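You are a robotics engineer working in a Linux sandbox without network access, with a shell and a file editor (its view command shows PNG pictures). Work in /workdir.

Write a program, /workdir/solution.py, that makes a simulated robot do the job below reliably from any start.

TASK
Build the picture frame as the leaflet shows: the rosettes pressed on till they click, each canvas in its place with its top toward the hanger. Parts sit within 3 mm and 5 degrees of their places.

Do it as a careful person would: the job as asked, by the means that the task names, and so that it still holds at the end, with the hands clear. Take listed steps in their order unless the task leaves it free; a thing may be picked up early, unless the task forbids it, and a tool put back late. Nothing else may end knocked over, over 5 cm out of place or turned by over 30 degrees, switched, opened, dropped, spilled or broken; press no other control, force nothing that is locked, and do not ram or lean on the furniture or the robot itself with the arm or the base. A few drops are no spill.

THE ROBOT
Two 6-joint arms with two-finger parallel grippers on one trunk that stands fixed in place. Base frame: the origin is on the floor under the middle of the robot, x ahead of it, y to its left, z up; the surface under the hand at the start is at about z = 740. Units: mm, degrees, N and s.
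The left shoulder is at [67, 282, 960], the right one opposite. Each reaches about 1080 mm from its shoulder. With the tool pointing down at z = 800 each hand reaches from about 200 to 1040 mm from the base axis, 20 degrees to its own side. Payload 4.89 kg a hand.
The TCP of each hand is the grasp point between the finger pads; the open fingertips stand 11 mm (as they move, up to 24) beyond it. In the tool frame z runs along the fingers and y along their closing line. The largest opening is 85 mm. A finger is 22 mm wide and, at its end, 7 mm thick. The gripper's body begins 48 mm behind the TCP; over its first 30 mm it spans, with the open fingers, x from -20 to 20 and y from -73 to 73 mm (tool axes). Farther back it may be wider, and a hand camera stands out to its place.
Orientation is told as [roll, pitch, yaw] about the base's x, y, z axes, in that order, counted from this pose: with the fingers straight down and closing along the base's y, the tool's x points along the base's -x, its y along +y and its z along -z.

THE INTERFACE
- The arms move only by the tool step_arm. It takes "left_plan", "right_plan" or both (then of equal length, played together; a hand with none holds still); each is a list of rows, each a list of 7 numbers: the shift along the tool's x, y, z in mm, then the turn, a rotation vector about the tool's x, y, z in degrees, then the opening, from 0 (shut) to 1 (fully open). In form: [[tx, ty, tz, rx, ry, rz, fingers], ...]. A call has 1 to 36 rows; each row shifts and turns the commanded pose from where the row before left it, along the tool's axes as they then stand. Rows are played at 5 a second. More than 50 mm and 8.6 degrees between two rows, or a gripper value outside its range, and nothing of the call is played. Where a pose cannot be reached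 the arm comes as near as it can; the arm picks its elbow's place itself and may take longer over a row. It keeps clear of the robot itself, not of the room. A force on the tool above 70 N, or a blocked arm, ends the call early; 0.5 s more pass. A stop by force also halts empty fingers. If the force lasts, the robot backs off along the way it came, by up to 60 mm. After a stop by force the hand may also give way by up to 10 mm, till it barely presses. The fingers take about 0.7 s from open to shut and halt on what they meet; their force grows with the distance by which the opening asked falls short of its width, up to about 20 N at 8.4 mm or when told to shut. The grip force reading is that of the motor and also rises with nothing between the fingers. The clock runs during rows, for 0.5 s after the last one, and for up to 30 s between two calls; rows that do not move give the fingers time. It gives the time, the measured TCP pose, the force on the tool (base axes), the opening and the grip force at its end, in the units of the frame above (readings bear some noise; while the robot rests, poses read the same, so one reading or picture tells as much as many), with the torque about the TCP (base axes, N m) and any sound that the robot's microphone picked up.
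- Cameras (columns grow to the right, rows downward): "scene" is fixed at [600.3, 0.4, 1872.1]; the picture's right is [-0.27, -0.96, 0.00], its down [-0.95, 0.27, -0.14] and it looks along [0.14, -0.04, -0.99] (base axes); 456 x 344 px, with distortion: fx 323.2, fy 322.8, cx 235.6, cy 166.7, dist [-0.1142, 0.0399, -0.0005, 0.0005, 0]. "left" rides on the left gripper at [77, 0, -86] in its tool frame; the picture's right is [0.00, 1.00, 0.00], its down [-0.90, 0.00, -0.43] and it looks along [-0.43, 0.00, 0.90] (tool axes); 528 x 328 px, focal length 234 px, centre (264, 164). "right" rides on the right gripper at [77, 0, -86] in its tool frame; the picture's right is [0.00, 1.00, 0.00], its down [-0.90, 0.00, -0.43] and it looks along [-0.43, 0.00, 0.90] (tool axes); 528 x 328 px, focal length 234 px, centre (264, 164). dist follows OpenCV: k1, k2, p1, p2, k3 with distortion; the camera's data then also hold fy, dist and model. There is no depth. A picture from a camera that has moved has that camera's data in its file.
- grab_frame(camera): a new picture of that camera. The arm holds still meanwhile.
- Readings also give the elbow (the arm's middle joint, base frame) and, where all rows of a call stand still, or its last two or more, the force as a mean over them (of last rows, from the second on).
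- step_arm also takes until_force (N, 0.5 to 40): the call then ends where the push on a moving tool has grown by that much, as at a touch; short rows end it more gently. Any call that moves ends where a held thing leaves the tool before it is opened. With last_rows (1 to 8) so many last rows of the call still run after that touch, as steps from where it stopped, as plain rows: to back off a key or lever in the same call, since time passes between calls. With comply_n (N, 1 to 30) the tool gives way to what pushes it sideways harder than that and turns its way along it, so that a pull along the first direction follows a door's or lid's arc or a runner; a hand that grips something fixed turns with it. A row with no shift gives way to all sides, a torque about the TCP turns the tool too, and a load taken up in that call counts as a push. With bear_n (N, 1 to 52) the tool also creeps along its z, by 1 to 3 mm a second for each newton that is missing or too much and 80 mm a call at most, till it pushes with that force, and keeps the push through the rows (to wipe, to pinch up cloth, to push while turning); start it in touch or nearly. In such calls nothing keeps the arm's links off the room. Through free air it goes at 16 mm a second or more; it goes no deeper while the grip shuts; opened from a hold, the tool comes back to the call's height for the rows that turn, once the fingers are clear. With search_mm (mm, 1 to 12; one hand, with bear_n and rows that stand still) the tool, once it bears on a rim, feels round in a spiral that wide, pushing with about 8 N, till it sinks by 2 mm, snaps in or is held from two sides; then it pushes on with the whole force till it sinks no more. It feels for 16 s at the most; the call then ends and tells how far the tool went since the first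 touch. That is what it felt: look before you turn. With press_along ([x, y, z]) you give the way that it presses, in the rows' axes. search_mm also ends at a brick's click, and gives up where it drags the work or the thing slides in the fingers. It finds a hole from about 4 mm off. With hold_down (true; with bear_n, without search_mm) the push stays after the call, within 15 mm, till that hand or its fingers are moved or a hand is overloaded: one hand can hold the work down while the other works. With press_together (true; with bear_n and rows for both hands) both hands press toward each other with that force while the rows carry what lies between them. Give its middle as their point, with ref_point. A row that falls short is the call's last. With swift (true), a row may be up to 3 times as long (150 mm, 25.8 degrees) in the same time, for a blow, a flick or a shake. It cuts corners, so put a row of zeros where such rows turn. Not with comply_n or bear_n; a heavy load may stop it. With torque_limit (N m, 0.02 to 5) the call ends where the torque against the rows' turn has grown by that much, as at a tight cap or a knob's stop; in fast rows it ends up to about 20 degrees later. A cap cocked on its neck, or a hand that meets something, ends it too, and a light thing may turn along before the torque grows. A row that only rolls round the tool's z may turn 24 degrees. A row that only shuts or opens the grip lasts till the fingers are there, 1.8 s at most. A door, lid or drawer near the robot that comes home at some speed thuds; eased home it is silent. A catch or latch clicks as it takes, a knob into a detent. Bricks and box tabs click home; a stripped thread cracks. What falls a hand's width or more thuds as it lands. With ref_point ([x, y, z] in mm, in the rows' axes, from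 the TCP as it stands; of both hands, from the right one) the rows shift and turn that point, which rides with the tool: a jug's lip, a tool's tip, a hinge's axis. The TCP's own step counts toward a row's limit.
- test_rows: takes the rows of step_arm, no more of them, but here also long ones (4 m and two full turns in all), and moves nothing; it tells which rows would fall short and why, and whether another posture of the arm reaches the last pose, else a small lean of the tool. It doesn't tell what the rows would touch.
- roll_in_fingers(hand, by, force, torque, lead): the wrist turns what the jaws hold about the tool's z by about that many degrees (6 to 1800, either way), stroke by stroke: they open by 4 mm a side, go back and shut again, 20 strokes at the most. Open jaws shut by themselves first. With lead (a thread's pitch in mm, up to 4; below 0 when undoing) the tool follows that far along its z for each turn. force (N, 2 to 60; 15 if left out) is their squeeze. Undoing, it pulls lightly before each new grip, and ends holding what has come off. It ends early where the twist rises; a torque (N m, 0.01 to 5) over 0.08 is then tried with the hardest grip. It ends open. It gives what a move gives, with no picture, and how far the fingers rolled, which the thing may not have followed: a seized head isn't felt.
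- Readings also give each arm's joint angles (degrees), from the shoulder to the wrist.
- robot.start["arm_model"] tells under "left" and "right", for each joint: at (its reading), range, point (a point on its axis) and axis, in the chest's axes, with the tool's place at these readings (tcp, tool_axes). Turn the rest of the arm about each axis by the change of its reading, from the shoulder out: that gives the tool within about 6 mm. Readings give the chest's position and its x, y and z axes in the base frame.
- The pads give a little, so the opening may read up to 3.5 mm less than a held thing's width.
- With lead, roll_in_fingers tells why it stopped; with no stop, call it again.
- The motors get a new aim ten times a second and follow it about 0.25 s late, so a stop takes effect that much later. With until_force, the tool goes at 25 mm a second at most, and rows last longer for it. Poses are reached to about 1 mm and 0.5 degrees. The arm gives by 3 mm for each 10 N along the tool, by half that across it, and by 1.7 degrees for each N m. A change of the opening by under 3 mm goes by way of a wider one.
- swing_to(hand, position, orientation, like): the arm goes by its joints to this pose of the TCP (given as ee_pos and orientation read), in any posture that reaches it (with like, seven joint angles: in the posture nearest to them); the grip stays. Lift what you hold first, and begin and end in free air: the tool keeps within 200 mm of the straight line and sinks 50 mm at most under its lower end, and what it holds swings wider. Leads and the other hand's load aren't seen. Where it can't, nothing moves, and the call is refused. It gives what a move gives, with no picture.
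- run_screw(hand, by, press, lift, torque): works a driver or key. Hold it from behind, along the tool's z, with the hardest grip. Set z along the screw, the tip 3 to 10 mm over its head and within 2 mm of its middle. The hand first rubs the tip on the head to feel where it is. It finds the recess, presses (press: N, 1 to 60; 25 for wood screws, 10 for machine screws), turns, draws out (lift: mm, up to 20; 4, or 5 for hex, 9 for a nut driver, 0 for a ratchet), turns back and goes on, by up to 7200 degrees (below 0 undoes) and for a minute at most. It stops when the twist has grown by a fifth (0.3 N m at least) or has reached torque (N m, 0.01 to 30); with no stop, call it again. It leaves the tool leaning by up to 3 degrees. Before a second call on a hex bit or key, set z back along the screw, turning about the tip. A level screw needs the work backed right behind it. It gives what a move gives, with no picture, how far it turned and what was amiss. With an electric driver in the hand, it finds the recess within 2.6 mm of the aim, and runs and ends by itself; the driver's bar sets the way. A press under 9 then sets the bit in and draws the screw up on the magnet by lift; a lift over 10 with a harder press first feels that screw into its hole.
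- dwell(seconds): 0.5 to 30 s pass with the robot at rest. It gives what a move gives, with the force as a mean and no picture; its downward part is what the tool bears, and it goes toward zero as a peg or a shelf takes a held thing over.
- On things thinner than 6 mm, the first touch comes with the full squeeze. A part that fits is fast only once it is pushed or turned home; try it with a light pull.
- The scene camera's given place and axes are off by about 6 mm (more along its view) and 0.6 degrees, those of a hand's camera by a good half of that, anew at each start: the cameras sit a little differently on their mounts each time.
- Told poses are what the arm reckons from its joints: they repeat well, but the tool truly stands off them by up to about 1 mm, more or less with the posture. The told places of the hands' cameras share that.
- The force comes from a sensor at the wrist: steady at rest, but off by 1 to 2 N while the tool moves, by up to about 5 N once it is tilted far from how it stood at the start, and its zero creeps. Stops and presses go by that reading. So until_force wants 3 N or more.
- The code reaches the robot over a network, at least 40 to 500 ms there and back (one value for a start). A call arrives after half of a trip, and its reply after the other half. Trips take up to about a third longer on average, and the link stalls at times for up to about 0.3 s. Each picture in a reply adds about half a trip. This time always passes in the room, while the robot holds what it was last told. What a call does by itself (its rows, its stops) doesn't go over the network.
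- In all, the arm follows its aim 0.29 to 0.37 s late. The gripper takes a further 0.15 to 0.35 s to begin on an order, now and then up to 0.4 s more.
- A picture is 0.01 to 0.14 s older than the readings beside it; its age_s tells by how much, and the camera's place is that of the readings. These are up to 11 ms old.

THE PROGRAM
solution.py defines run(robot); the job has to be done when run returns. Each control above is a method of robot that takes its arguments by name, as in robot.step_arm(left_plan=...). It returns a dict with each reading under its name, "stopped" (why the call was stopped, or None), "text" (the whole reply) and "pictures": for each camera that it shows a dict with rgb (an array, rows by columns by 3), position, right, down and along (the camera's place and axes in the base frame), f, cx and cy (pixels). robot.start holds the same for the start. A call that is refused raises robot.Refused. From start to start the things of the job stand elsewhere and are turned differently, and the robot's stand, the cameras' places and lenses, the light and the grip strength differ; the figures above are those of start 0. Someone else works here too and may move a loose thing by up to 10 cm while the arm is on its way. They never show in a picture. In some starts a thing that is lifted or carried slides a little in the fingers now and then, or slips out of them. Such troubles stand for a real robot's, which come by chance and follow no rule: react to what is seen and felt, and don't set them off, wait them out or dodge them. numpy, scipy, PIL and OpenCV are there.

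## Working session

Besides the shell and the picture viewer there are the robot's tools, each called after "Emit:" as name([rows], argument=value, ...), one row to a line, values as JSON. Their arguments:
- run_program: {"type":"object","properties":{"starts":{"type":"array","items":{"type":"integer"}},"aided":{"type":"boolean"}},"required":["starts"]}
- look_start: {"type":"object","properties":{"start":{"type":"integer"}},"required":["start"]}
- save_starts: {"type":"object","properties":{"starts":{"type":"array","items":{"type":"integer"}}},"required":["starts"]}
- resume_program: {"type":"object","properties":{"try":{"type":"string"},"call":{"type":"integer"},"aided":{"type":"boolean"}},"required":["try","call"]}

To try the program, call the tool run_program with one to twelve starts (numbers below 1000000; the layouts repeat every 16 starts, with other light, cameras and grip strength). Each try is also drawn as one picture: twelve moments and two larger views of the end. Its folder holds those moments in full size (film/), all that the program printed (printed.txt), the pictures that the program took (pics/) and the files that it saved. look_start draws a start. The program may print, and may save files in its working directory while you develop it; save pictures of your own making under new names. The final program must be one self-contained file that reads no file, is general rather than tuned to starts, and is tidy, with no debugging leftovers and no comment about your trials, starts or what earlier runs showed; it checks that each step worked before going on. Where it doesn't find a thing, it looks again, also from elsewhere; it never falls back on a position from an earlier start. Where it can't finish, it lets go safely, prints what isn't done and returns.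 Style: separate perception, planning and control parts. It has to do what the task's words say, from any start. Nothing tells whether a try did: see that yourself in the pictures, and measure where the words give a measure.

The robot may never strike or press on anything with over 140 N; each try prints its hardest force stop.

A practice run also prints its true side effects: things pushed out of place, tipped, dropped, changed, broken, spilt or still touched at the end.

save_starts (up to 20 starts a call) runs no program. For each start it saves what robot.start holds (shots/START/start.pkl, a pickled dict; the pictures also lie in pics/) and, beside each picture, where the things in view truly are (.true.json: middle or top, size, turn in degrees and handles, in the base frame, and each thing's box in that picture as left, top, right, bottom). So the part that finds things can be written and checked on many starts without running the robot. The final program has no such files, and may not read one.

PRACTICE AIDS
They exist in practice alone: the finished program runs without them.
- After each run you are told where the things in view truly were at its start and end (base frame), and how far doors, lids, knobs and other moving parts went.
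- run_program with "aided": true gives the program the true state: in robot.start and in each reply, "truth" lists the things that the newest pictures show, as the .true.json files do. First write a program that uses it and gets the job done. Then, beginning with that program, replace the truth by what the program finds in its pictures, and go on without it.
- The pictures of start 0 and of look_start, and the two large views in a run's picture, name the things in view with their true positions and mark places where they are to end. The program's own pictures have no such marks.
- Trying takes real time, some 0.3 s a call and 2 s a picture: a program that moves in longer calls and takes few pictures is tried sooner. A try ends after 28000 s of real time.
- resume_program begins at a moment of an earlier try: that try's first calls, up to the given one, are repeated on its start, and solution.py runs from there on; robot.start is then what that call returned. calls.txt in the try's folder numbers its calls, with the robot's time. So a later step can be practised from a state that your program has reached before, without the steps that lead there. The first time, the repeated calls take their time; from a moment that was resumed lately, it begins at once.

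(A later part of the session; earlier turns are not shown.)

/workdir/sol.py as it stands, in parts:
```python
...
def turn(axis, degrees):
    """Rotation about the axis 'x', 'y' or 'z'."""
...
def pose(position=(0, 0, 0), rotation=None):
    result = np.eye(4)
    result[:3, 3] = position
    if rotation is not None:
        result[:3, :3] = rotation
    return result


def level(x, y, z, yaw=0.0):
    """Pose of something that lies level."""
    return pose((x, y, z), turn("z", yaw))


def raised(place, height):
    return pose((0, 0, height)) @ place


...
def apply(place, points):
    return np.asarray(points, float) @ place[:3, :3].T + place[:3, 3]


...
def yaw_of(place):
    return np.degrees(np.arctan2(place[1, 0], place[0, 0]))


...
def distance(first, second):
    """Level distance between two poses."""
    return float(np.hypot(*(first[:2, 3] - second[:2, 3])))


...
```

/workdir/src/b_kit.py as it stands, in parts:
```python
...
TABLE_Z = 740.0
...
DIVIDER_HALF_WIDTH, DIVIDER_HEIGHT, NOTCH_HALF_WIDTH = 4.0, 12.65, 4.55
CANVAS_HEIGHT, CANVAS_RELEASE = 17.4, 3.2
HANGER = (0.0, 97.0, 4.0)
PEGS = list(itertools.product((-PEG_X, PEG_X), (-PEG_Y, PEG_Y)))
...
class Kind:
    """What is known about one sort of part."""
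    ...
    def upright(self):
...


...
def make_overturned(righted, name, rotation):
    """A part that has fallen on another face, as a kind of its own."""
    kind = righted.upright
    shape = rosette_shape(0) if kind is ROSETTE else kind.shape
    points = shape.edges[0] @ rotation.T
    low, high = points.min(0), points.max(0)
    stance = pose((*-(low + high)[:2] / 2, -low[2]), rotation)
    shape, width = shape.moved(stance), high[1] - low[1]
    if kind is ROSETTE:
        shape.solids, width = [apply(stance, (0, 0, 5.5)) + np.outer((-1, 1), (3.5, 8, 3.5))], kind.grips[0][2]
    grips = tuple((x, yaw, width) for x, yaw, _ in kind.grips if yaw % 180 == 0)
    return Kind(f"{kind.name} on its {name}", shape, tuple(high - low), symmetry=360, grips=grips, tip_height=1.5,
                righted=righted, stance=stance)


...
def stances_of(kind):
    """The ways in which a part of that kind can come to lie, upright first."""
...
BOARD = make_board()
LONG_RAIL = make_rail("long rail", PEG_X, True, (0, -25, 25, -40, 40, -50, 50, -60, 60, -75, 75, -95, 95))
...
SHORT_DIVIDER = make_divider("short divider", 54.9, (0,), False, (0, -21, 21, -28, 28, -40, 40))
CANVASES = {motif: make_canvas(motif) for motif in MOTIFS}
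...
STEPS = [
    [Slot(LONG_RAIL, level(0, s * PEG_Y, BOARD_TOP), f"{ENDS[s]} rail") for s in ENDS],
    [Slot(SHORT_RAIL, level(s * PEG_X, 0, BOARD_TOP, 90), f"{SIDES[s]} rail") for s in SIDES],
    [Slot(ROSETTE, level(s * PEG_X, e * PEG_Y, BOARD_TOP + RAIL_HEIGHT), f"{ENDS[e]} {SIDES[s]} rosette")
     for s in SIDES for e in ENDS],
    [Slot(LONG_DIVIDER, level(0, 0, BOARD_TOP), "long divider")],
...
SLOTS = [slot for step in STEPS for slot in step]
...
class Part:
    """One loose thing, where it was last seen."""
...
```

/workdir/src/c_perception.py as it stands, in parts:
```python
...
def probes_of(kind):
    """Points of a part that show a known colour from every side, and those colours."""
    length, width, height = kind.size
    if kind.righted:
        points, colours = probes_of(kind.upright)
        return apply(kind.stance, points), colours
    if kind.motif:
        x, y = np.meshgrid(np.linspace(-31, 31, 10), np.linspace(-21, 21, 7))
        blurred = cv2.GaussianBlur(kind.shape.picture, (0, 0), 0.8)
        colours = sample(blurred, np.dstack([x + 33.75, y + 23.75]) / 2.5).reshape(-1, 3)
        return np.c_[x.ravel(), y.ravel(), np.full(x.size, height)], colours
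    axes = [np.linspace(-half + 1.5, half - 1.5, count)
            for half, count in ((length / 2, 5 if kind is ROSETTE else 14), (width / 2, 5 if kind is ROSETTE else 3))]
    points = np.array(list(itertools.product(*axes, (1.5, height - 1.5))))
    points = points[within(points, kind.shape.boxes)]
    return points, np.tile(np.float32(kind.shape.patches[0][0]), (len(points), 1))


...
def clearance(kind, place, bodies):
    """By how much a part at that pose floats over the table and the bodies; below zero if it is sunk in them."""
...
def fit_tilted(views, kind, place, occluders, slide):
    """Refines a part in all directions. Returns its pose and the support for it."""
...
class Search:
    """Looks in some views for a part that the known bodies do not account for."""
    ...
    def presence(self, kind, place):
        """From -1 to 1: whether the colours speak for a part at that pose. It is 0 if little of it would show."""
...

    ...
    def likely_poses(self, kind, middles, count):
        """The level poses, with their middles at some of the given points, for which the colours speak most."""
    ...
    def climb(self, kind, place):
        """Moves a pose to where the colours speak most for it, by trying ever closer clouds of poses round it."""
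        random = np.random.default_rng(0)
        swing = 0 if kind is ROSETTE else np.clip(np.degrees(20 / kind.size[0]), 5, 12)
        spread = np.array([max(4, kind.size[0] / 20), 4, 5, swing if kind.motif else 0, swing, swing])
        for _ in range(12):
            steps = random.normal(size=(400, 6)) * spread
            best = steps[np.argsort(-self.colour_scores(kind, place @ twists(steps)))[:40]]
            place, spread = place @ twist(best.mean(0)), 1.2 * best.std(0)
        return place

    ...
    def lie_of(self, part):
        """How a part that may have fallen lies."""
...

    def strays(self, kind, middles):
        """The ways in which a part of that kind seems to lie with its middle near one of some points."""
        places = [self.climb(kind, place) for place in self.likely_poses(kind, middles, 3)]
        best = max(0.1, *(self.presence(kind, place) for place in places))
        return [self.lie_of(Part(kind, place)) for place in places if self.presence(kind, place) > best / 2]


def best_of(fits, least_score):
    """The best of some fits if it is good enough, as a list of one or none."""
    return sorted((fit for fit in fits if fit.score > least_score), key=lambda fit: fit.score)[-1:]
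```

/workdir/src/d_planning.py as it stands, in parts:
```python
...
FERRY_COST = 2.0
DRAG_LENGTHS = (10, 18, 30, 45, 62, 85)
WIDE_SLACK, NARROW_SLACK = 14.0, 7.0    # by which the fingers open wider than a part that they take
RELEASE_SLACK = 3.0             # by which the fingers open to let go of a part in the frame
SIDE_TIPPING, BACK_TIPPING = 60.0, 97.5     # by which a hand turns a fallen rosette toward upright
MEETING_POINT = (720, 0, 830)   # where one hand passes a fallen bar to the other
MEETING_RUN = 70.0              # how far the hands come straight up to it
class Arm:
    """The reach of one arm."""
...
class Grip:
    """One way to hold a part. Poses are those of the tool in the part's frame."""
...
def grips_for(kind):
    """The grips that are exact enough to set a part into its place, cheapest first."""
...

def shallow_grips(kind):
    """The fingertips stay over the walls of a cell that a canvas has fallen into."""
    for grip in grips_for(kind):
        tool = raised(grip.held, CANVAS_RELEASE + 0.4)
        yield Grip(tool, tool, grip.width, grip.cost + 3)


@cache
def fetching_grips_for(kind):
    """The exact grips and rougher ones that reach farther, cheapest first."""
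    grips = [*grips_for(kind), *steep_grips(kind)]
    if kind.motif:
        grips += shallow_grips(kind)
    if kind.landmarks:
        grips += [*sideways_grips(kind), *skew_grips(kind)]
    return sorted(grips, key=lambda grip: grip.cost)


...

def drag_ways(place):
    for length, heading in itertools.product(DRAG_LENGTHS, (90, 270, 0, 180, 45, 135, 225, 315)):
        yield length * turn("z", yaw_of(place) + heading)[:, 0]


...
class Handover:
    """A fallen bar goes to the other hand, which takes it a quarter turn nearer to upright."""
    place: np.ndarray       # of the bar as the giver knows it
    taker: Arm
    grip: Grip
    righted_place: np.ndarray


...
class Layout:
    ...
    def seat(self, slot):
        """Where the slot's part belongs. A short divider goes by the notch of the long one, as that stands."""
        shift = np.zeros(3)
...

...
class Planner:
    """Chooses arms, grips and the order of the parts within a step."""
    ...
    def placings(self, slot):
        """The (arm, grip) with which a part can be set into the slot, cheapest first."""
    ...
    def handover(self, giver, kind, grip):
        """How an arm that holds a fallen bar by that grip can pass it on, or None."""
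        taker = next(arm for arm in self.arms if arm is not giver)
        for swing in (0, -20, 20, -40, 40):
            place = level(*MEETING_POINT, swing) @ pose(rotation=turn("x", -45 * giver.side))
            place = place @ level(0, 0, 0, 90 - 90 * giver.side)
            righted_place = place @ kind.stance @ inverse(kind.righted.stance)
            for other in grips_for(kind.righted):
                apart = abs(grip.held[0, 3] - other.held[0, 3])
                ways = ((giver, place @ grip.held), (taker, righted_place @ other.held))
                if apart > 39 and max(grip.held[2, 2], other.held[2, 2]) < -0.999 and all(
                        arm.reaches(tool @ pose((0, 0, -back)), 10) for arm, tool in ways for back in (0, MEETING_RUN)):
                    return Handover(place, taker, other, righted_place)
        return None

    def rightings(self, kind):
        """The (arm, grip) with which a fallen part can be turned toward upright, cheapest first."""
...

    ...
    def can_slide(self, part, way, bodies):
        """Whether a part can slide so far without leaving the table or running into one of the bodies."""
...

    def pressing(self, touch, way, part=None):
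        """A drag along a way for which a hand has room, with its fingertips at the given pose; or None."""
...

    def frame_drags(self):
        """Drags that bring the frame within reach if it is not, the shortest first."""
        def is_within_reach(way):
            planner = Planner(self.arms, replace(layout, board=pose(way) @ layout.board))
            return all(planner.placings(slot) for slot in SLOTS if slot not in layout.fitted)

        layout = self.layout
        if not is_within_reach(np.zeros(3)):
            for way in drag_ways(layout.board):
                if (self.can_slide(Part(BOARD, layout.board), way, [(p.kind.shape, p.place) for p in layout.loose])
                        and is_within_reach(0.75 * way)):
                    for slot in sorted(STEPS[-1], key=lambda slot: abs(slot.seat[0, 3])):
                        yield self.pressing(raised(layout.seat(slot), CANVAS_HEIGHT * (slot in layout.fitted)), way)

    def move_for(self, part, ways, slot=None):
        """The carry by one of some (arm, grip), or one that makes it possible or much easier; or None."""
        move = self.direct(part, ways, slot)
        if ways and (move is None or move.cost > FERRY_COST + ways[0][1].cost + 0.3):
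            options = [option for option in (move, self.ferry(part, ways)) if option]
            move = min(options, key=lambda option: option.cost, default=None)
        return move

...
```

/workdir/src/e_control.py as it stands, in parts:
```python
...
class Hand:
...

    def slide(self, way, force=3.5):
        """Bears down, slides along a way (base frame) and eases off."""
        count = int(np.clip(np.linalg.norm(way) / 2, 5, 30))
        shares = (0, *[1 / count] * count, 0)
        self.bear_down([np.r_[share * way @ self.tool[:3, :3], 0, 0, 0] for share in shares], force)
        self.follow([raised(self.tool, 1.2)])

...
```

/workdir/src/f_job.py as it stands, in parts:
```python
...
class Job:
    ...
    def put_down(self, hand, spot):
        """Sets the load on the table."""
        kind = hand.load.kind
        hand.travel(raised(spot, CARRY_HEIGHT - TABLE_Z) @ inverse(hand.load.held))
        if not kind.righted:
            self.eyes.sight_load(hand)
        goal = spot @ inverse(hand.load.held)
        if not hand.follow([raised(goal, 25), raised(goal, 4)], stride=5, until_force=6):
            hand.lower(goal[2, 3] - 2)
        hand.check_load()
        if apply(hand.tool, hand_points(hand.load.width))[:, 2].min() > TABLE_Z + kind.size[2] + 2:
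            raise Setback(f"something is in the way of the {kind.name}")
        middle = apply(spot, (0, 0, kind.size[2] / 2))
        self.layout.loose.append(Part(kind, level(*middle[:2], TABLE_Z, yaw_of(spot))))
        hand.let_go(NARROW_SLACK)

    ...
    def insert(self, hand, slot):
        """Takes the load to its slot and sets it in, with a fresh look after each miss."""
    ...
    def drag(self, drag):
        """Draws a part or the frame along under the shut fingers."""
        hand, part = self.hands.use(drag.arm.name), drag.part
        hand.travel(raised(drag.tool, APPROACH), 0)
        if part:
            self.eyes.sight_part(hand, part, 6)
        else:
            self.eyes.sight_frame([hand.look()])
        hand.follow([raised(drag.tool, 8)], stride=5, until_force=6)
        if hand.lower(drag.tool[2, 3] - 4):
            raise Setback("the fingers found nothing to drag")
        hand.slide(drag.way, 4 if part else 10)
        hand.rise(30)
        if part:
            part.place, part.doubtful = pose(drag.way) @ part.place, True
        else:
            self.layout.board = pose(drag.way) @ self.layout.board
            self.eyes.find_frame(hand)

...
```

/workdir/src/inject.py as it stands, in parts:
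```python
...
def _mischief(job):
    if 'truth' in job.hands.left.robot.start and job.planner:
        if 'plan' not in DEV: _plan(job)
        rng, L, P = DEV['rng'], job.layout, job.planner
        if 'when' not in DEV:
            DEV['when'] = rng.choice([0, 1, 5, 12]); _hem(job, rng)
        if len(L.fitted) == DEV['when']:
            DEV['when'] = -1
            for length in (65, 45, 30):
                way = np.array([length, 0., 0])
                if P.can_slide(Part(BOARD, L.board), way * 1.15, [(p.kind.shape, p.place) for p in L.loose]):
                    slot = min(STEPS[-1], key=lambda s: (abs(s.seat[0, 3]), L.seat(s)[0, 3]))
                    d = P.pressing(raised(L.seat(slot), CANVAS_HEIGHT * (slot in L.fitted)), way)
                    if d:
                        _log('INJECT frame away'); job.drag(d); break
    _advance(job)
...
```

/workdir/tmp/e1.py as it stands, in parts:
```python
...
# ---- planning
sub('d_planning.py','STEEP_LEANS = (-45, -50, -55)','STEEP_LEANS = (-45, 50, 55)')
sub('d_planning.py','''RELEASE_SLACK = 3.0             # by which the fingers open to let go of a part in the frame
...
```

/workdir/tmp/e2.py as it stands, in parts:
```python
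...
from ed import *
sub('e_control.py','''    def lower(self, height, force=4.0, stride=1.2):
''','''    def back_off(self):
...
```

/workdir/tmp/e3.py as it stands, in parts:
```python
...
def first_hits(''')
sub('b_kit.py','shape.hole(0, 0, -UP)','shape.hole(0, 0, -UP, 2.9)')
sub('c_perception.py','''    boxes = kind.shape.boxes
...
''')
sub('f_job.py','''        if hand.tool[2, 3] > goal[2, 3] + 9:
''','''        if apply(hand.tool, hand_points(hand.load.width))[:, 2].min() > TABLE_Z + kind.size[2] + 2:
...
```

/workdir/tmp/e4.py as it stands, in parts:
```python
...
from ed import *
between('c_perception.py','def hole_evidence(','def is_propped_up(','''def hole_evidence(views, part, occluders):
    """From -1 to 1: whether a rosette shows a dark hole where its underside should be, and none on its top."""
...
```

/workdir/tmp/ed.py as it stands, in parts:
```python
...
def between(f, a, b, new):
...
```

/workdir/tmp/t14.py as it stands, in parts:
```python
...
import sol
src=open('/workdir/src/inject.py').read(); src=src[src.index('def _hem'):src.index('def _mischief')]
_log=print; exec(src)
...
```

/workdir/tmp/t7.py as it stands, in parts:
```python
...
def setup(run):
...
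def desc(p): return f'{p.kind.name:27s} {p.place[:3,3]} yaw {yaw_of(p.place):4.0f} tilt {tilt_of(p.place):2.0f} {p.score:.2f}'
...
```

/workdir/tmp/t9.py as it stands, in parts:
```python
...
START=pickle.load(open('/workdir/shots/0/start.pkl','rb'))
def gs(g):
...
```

```bash
cd /workdir && python3 - <<'EOF'
import sys; sys.path.insert(0,'tmp'); from ed import *
# frame drag by a wall
between('d_planning.py','''    def frame_drags(self):''','''    def move_for(self''','''    def frame_drags(self):
        """Drags that bring the frame within reach if it is not. The fingers pull on the wall of an empty cell."""
        def is_within_reach(way):
            planner = Planner(self.arms, replace(layout, board=pose(way) @ layout.board))
            return all(planner.placings(slot) for slot in SLOTS if slot not in layout.fitted)

        layout = self.layout
        if is_within_reach(np.zeros(3)):
            return
        cells = [layout.seat(slot) for slot in STEPS[-1] if slot not in layout.fitted]
        cells.sort(key=lambda cell: distance(cell, layout.board) + cell[0, 3] / 100)
        for way in drag_ways(layout.board, DRAG_HEADINGS[:2]):
            if (self.can_slide(Part(BOARD, layout.board), way, [(part.kind.shape, part.place) for part in layout.loose])
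                    and is_within_reach(0.75 * way)):
                yield from (self.pressing(cell, way * (1 + CELL_RUN / np.linalg.norm(way))) for cell in cells)

''')
sub('d_planning.py','''def drag_ways(place):
    for length, heading in itertools.product(DRAG_LENGTHS, (90, 270, 0, 180, 45, 135, 225, 315)):
''','''def drag_ways(place, headings=DRAG_HEADINGS):
    for length, heading in itertools.product(DRAG_LENGTHS, headings):
''')
sub('d_planning.py','''DRAG_LENGTHS = (10, 18, 30, 45, 62, 85)
''','''DRAG_LENGTHS = (10, 18, 30, 45, 62, 85)
DRAG_HEADINGS = (90, 270, 0, 180, 45, 135, 225, 315)
CELL_RUN = 18.0                 # how far the shut fingers slide from the middle of a cell to its long wall
''')
sub('e_control.py','''    def slide(self, way, force=3.5):
        """Bears down, slides''','''    def slide(self, way):
        """Bears down lightly, slides''')
sub('e_control.py','for share in shares], force)','for share in shares], 3.5)')
sub('f_job.py','hand.slide(drag.way, 4 if part else 10)','hand.slide(drag.way)')
sub('f_job.py','''            self.layout.board = pose(drag.way) @ self.layout.board
''','')
# canvases on their backs
sub('b_kit.py','''    grips = tuple((x, yaw, width) for x, yaw, _ in kind.grips if yaw % 180 == 0)
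    return Kind(f"{kind.name} on its {name}", shape, tuple(high - low), symmetry=360, grips=grips, tip_height=1.5,
                righted=righted, stance=stance)
''','''    shifts = CANVAS_END_GRIPS if kind.motif else [x for x, yaw, _ in kind.grips if yaw == 0]
    return Kind(f"{kind.name} on its {name}", shape, tuple(high - low), symmetry=360, righted=righted, stance=stance,
                grips=tuple((x, yaw, width) for x in shifts for yaw in (0, 180)),
                tip_height=max(1.5, high[2] - low[2] - 22))
''')
sub('b_kit.py','''    if kind.motif:
        return (kind,)
''','')
sub('b_kit.py','''CANVAS_HEIGHT, CANVAS_RELEASE = 17.4, 3.2
''','''CANVAS_HEIGHT, CANVAS_RELEASE, CANVAS_END_GRIPS = 17.4, 3.2, (-21, 21)
''')
between('d_planning.py','''def shallow_grips(kind):''','''@cache
def fetching''','''def shifted_grips(kind):
    """Grips near a canvas' ends, and shallow ones that stay over the walls of a cell that it has fallen into."""
    shifts = [(x, 0, 0) for x in CANVAS_END_GRIPS] + [(0, 0, CANVAS_RELEASE + 0.4)]
    for grip, shift in itertools.product(grips_for(kind), shifts):
        if abs(grip.held[:3, 1] @ shift) < 1:
            yield Grip(pose(shift) @ grip.held, pose(shift) @ grip.held, grip.width, grip.cost + 3)


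''')
sub('d_planning.py','grips += shallow_grips(kind)','grips += shifted_grips(kind)')
sub('d_planning.py','for other in grips_for(kind.righted):','for other in fetching_grips_for(kind.righted):')
sub('d_planning.py','"""A fallen bar goes to','"""A fallen bar or canvas goes to')
sub('d_planning.py','# of the bar as the giver knows it','# of the part as the giver knows it')
sub('d_planning.py','holds a fallen bar by that grip','holds a fallen part by that grip')
sub('d_planning.py','passes a fallen bar to the other','passes a fallen part to the other')
sub('c_perception.py','''    if kind.righted:
        points, colours = probes_of(kind.upright)''','''    if kind.righted and not kind.upright.motif:
        points, colours = probes_of(kind.upright)''')
sub('c_perception.py','swing if kind.motif else 0, swing, swing])','swing if kind.upright.motif else 0, swing, swing])')
between('c_perception.py','''        places = [self.climb(kind, place)''','''def best_of''','''        looks = stances_of(kind)[::2] if kind.motif else (kind,)
        guesses = [Part(look, self.climb(look, place))
                   for look in looks for place in self.likely_poses(look, middles, 3)]
        presences = [self.presence(guess.kind, guess.place) for guess in guesses]
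        return [self.lie_of(guess) for guess, presence in zip(guesses, presences) if presence > max(0.1, *presences) / 2]


''')
sub('f_job.py','''        self.layout.loose.append(Part(kind, level(*middle[:2], TABLE_Z, yaw_of(spot))))
''','''        place = level(*middle[:2], TABLE_Z, yaw_of(spot))
        self.layout.loose.append(Part(kind, place, doubtful=not kind.upright.motif))
''')
s=open('src/inject.py').read()
s=s.replace("rng.choice([0, 1, 5, 12])","rng.choice([2, 2, 5, 10])").replace("""(abs(s.seat[0, 3]), L.seat(s)[0, 3]))
                    d = P.pressing(raised(L.seat(slot), CANVAS_HEIGHT * (slot in L.fitted)), way)""","""(abs(s.seat[0, 3]), -L.seat(s)[0, 3]))
                    d = P.pressing(L.seat(slot), way + (18, 0, 0))""")
open('src/inject.py','w').write(s)
EOF
./build.sh src/dev.py src/inject.py; cd tmp; cat > t15.py <<'EOF'
from t9 import *
P=Planner([Arm('left',START),Arm('right',START)],None)
for k in stances_of(CANVASES['cat'])[1:]+stances_of(SHORT_DIVIDER)[1:2]:
    print(k.name,np.round(k.size,1),k.tip_height,[(a.name,gs(g),gs(P.handover(a,k,g).grip)) for a,g in P.rightings(k)][:4])
D,V,tm=setup('023_start64')
for key in ((38,39,40),(52,53,54)):
    s=[s for s in D['stances'] if tuple(s['views'])==key][0]; S=Search([V(n) for n in key],occ(s),tm)
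    print(desc(Part(KINDS[s['kind']],s['place'])))
    mid=apply(s['place'],(0,0,KINDS[s['kind']].size[2]/2))
    for roll in range(-45,46,15):
        g=s['place']@pose((0,0,KINDS[s['kind']].size[2]/2))@pose(rotation=turn('x',roll))@pose((0,0,-6.85)); g=raised(g,max(0,-clearance(LONG_RAIL,g,S.bodies)-3))
        pl,sup=fit_tilted(S.views,LONG_RAIL,g,S.bodies,28); print(roll,desc(Part(LONG_RAIL,pl,sup)),Rotation.from_matrix(pl[:3,:3]).as_euler('xyz',degrees=True),round(clearance(LONG_RAIL,pl,S.bodies),1))
EOF
python3 t15.py
```

```text
cat canvas on its side [70.  17.4 50. ] 28.0 [('left', 'x-21 yaw0 lean0 side0 w17 c0.1', 'x21 yaw0 lean0 side0 w50 c3.0'), ('right', 'x-21 yaw0 lean0 side0 w17 c0.1', 'x21 yaw180 lean0 side0 w50 c3.0'), ('left', 'x-21 yaw180 lean0 side0 w17 c0.1', 'x21 yaw0 lean0 side0 w50 c3.0'), ('right', 'x-21 yaw180 lean0 side0 w17 c0.1', 'x21 yaw180 lean0 side0 w50 c3.0')]
cat canvas on its back [70.  50.  17.4] 1.5 [('left', 'x-21 yaw0 lean0 side0 w50 c0.1', 'x21 yaw0 lean0 side0 w17 c0.1'), ('right', 'x-21 yaw0 lean0 side0 w50 c0.1', 'x21 yaw180 lean0 side0 w17 c0.1'), ('left', 'x-21 yaw180 lean0 side0 w50 c0.1', 'x21 yaw0 lean0 side0 w17 c0.1'), ('right', 'x-21 yaw180 lean0 side0 w50 c0.1', 'x21 yaw180 lean0 side0 w17 c0.1')]
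short divider on its side [109.8  12.6   8. ] 1.5 [('left', 'x0 yaw0 lean0 side0 w13 c0.0', 'x-40 yaw0 lean0 side0 w8 c0.8'), ('right', 'x0 yaw0 lean0 side0 w13 c0.0', 'x40 yaw180 lean0 side0 w8 c0.8'), ('left', 'x0 yaw180 lean0 side0 w13 c0.0', 'x-40 yaw0 lean0 side0 w8 c0.8'), ('right', 'x0 yaw180 lean0 side0 w13 c0.0', 'x40 yaw180 lean0 side0 w8 c0.8')]
long rail on its side       [885.3 233.4 757.4] yaw   58 tilt  0 1.00
-45 long rail                   [886.1 216.2 771.7] yaw   59 tilt 63 0.24 [-62.8  -5.7  59.4] 0.7
-30 long rail                   [880.4 208.9 758.5] yaw   59 tilt 31 0.17 [-30.5  -2.8  58.9] -5.8
-15 long rail                   [873.  210.5 754.3] yaw   59 tilt  7 0.83 [ 3.3 -5.7 59.4] -8.1
0 long rail                   [873.  210.5 754.3] yaw   59 tilt  7 0.85 [ 3.3 -5.7 59.4] -8.1
15 long rail                   [873.  210.4 754.3] yaw   59 tilt  7 0.64 [ 3.3 -5.6 59.4] -8.1
30 long rail                   [873.  210.5 754.3] yaw   59 tilt  7 0.84 [ 3.3 -5.7 59.4] -8.1
45 long rail                   [883.6 243.1 771.3] yaw   59 tilt 57 0.21 [57.3 -4.4 59.1] 6.0
long rail                   [874.3 212.7 757.4] yaw   60 tilt  0 1.00
-45 long rail                   [884.4 214.2 772. ] yaw   60 tilt 69 0.34 [-69.1  -4.   60.1] 2.4
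-30 long rail                   [867.5 201.  753.4] yaw   59 tilt  7 0.12 [ 3.2 -5.7 59.4] -8.1
-15 long rail                   [874.4 208.  757.2] yaw   60 tilt  5 0.19 [-3.3 -3.4 60.3] -3.9
0 long rail                   [873.3 210.9 754.5] yaw   59 tilt  7 0.77 [ 3.3 -5.7 59.4] -8.0
15 long rail                   [873.3 210.9 754.5] yaw   59 tilt  7 0.77 [ 3.3 -5.7 59.4] -8.0
30 long rail                   [873.3 210.9 754.5] yaw   59 tilt  7 0.77 [ 3.3 -5.7 59.4] -8.0
45 long rail                   [872.2 225.  771.4] yaw   59 tilt 58 0.14 [57.3 -5.6 59.4] 7.9
```

```bash
cd /workdir && cp -r src bak/src_024pre && wc -l src/*.py && cat build.sh
```

```text
   207 src/a_geometry.py
   254 src/b_kit.py
   799 src/c_perception.py
   576 src/d_planning.py
    99 src/dev.py
   211 src/e_control.py
    32 src/exp.py
   487 src/f_job.py
    67 src/inject.py
  2732 total
#!/bin/bash
# build.sh [dev tail ...]
cd /workdir
python3 - "$@" <<'P'
import sys,glob
s=''.join(open(f).read() for f in sorted(glob.glob('src/[a-g]_*.py'))).replace('#MOTIFS#',open('src/motifs.txt').read())
open('sol.py','w').write(s.rstrip()+'\n')
open('solution.py','w').write(s.rstrip()+'\n'+''.join('\n\n'+open(f).read() for f in sys.argv[1:]))
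P
```

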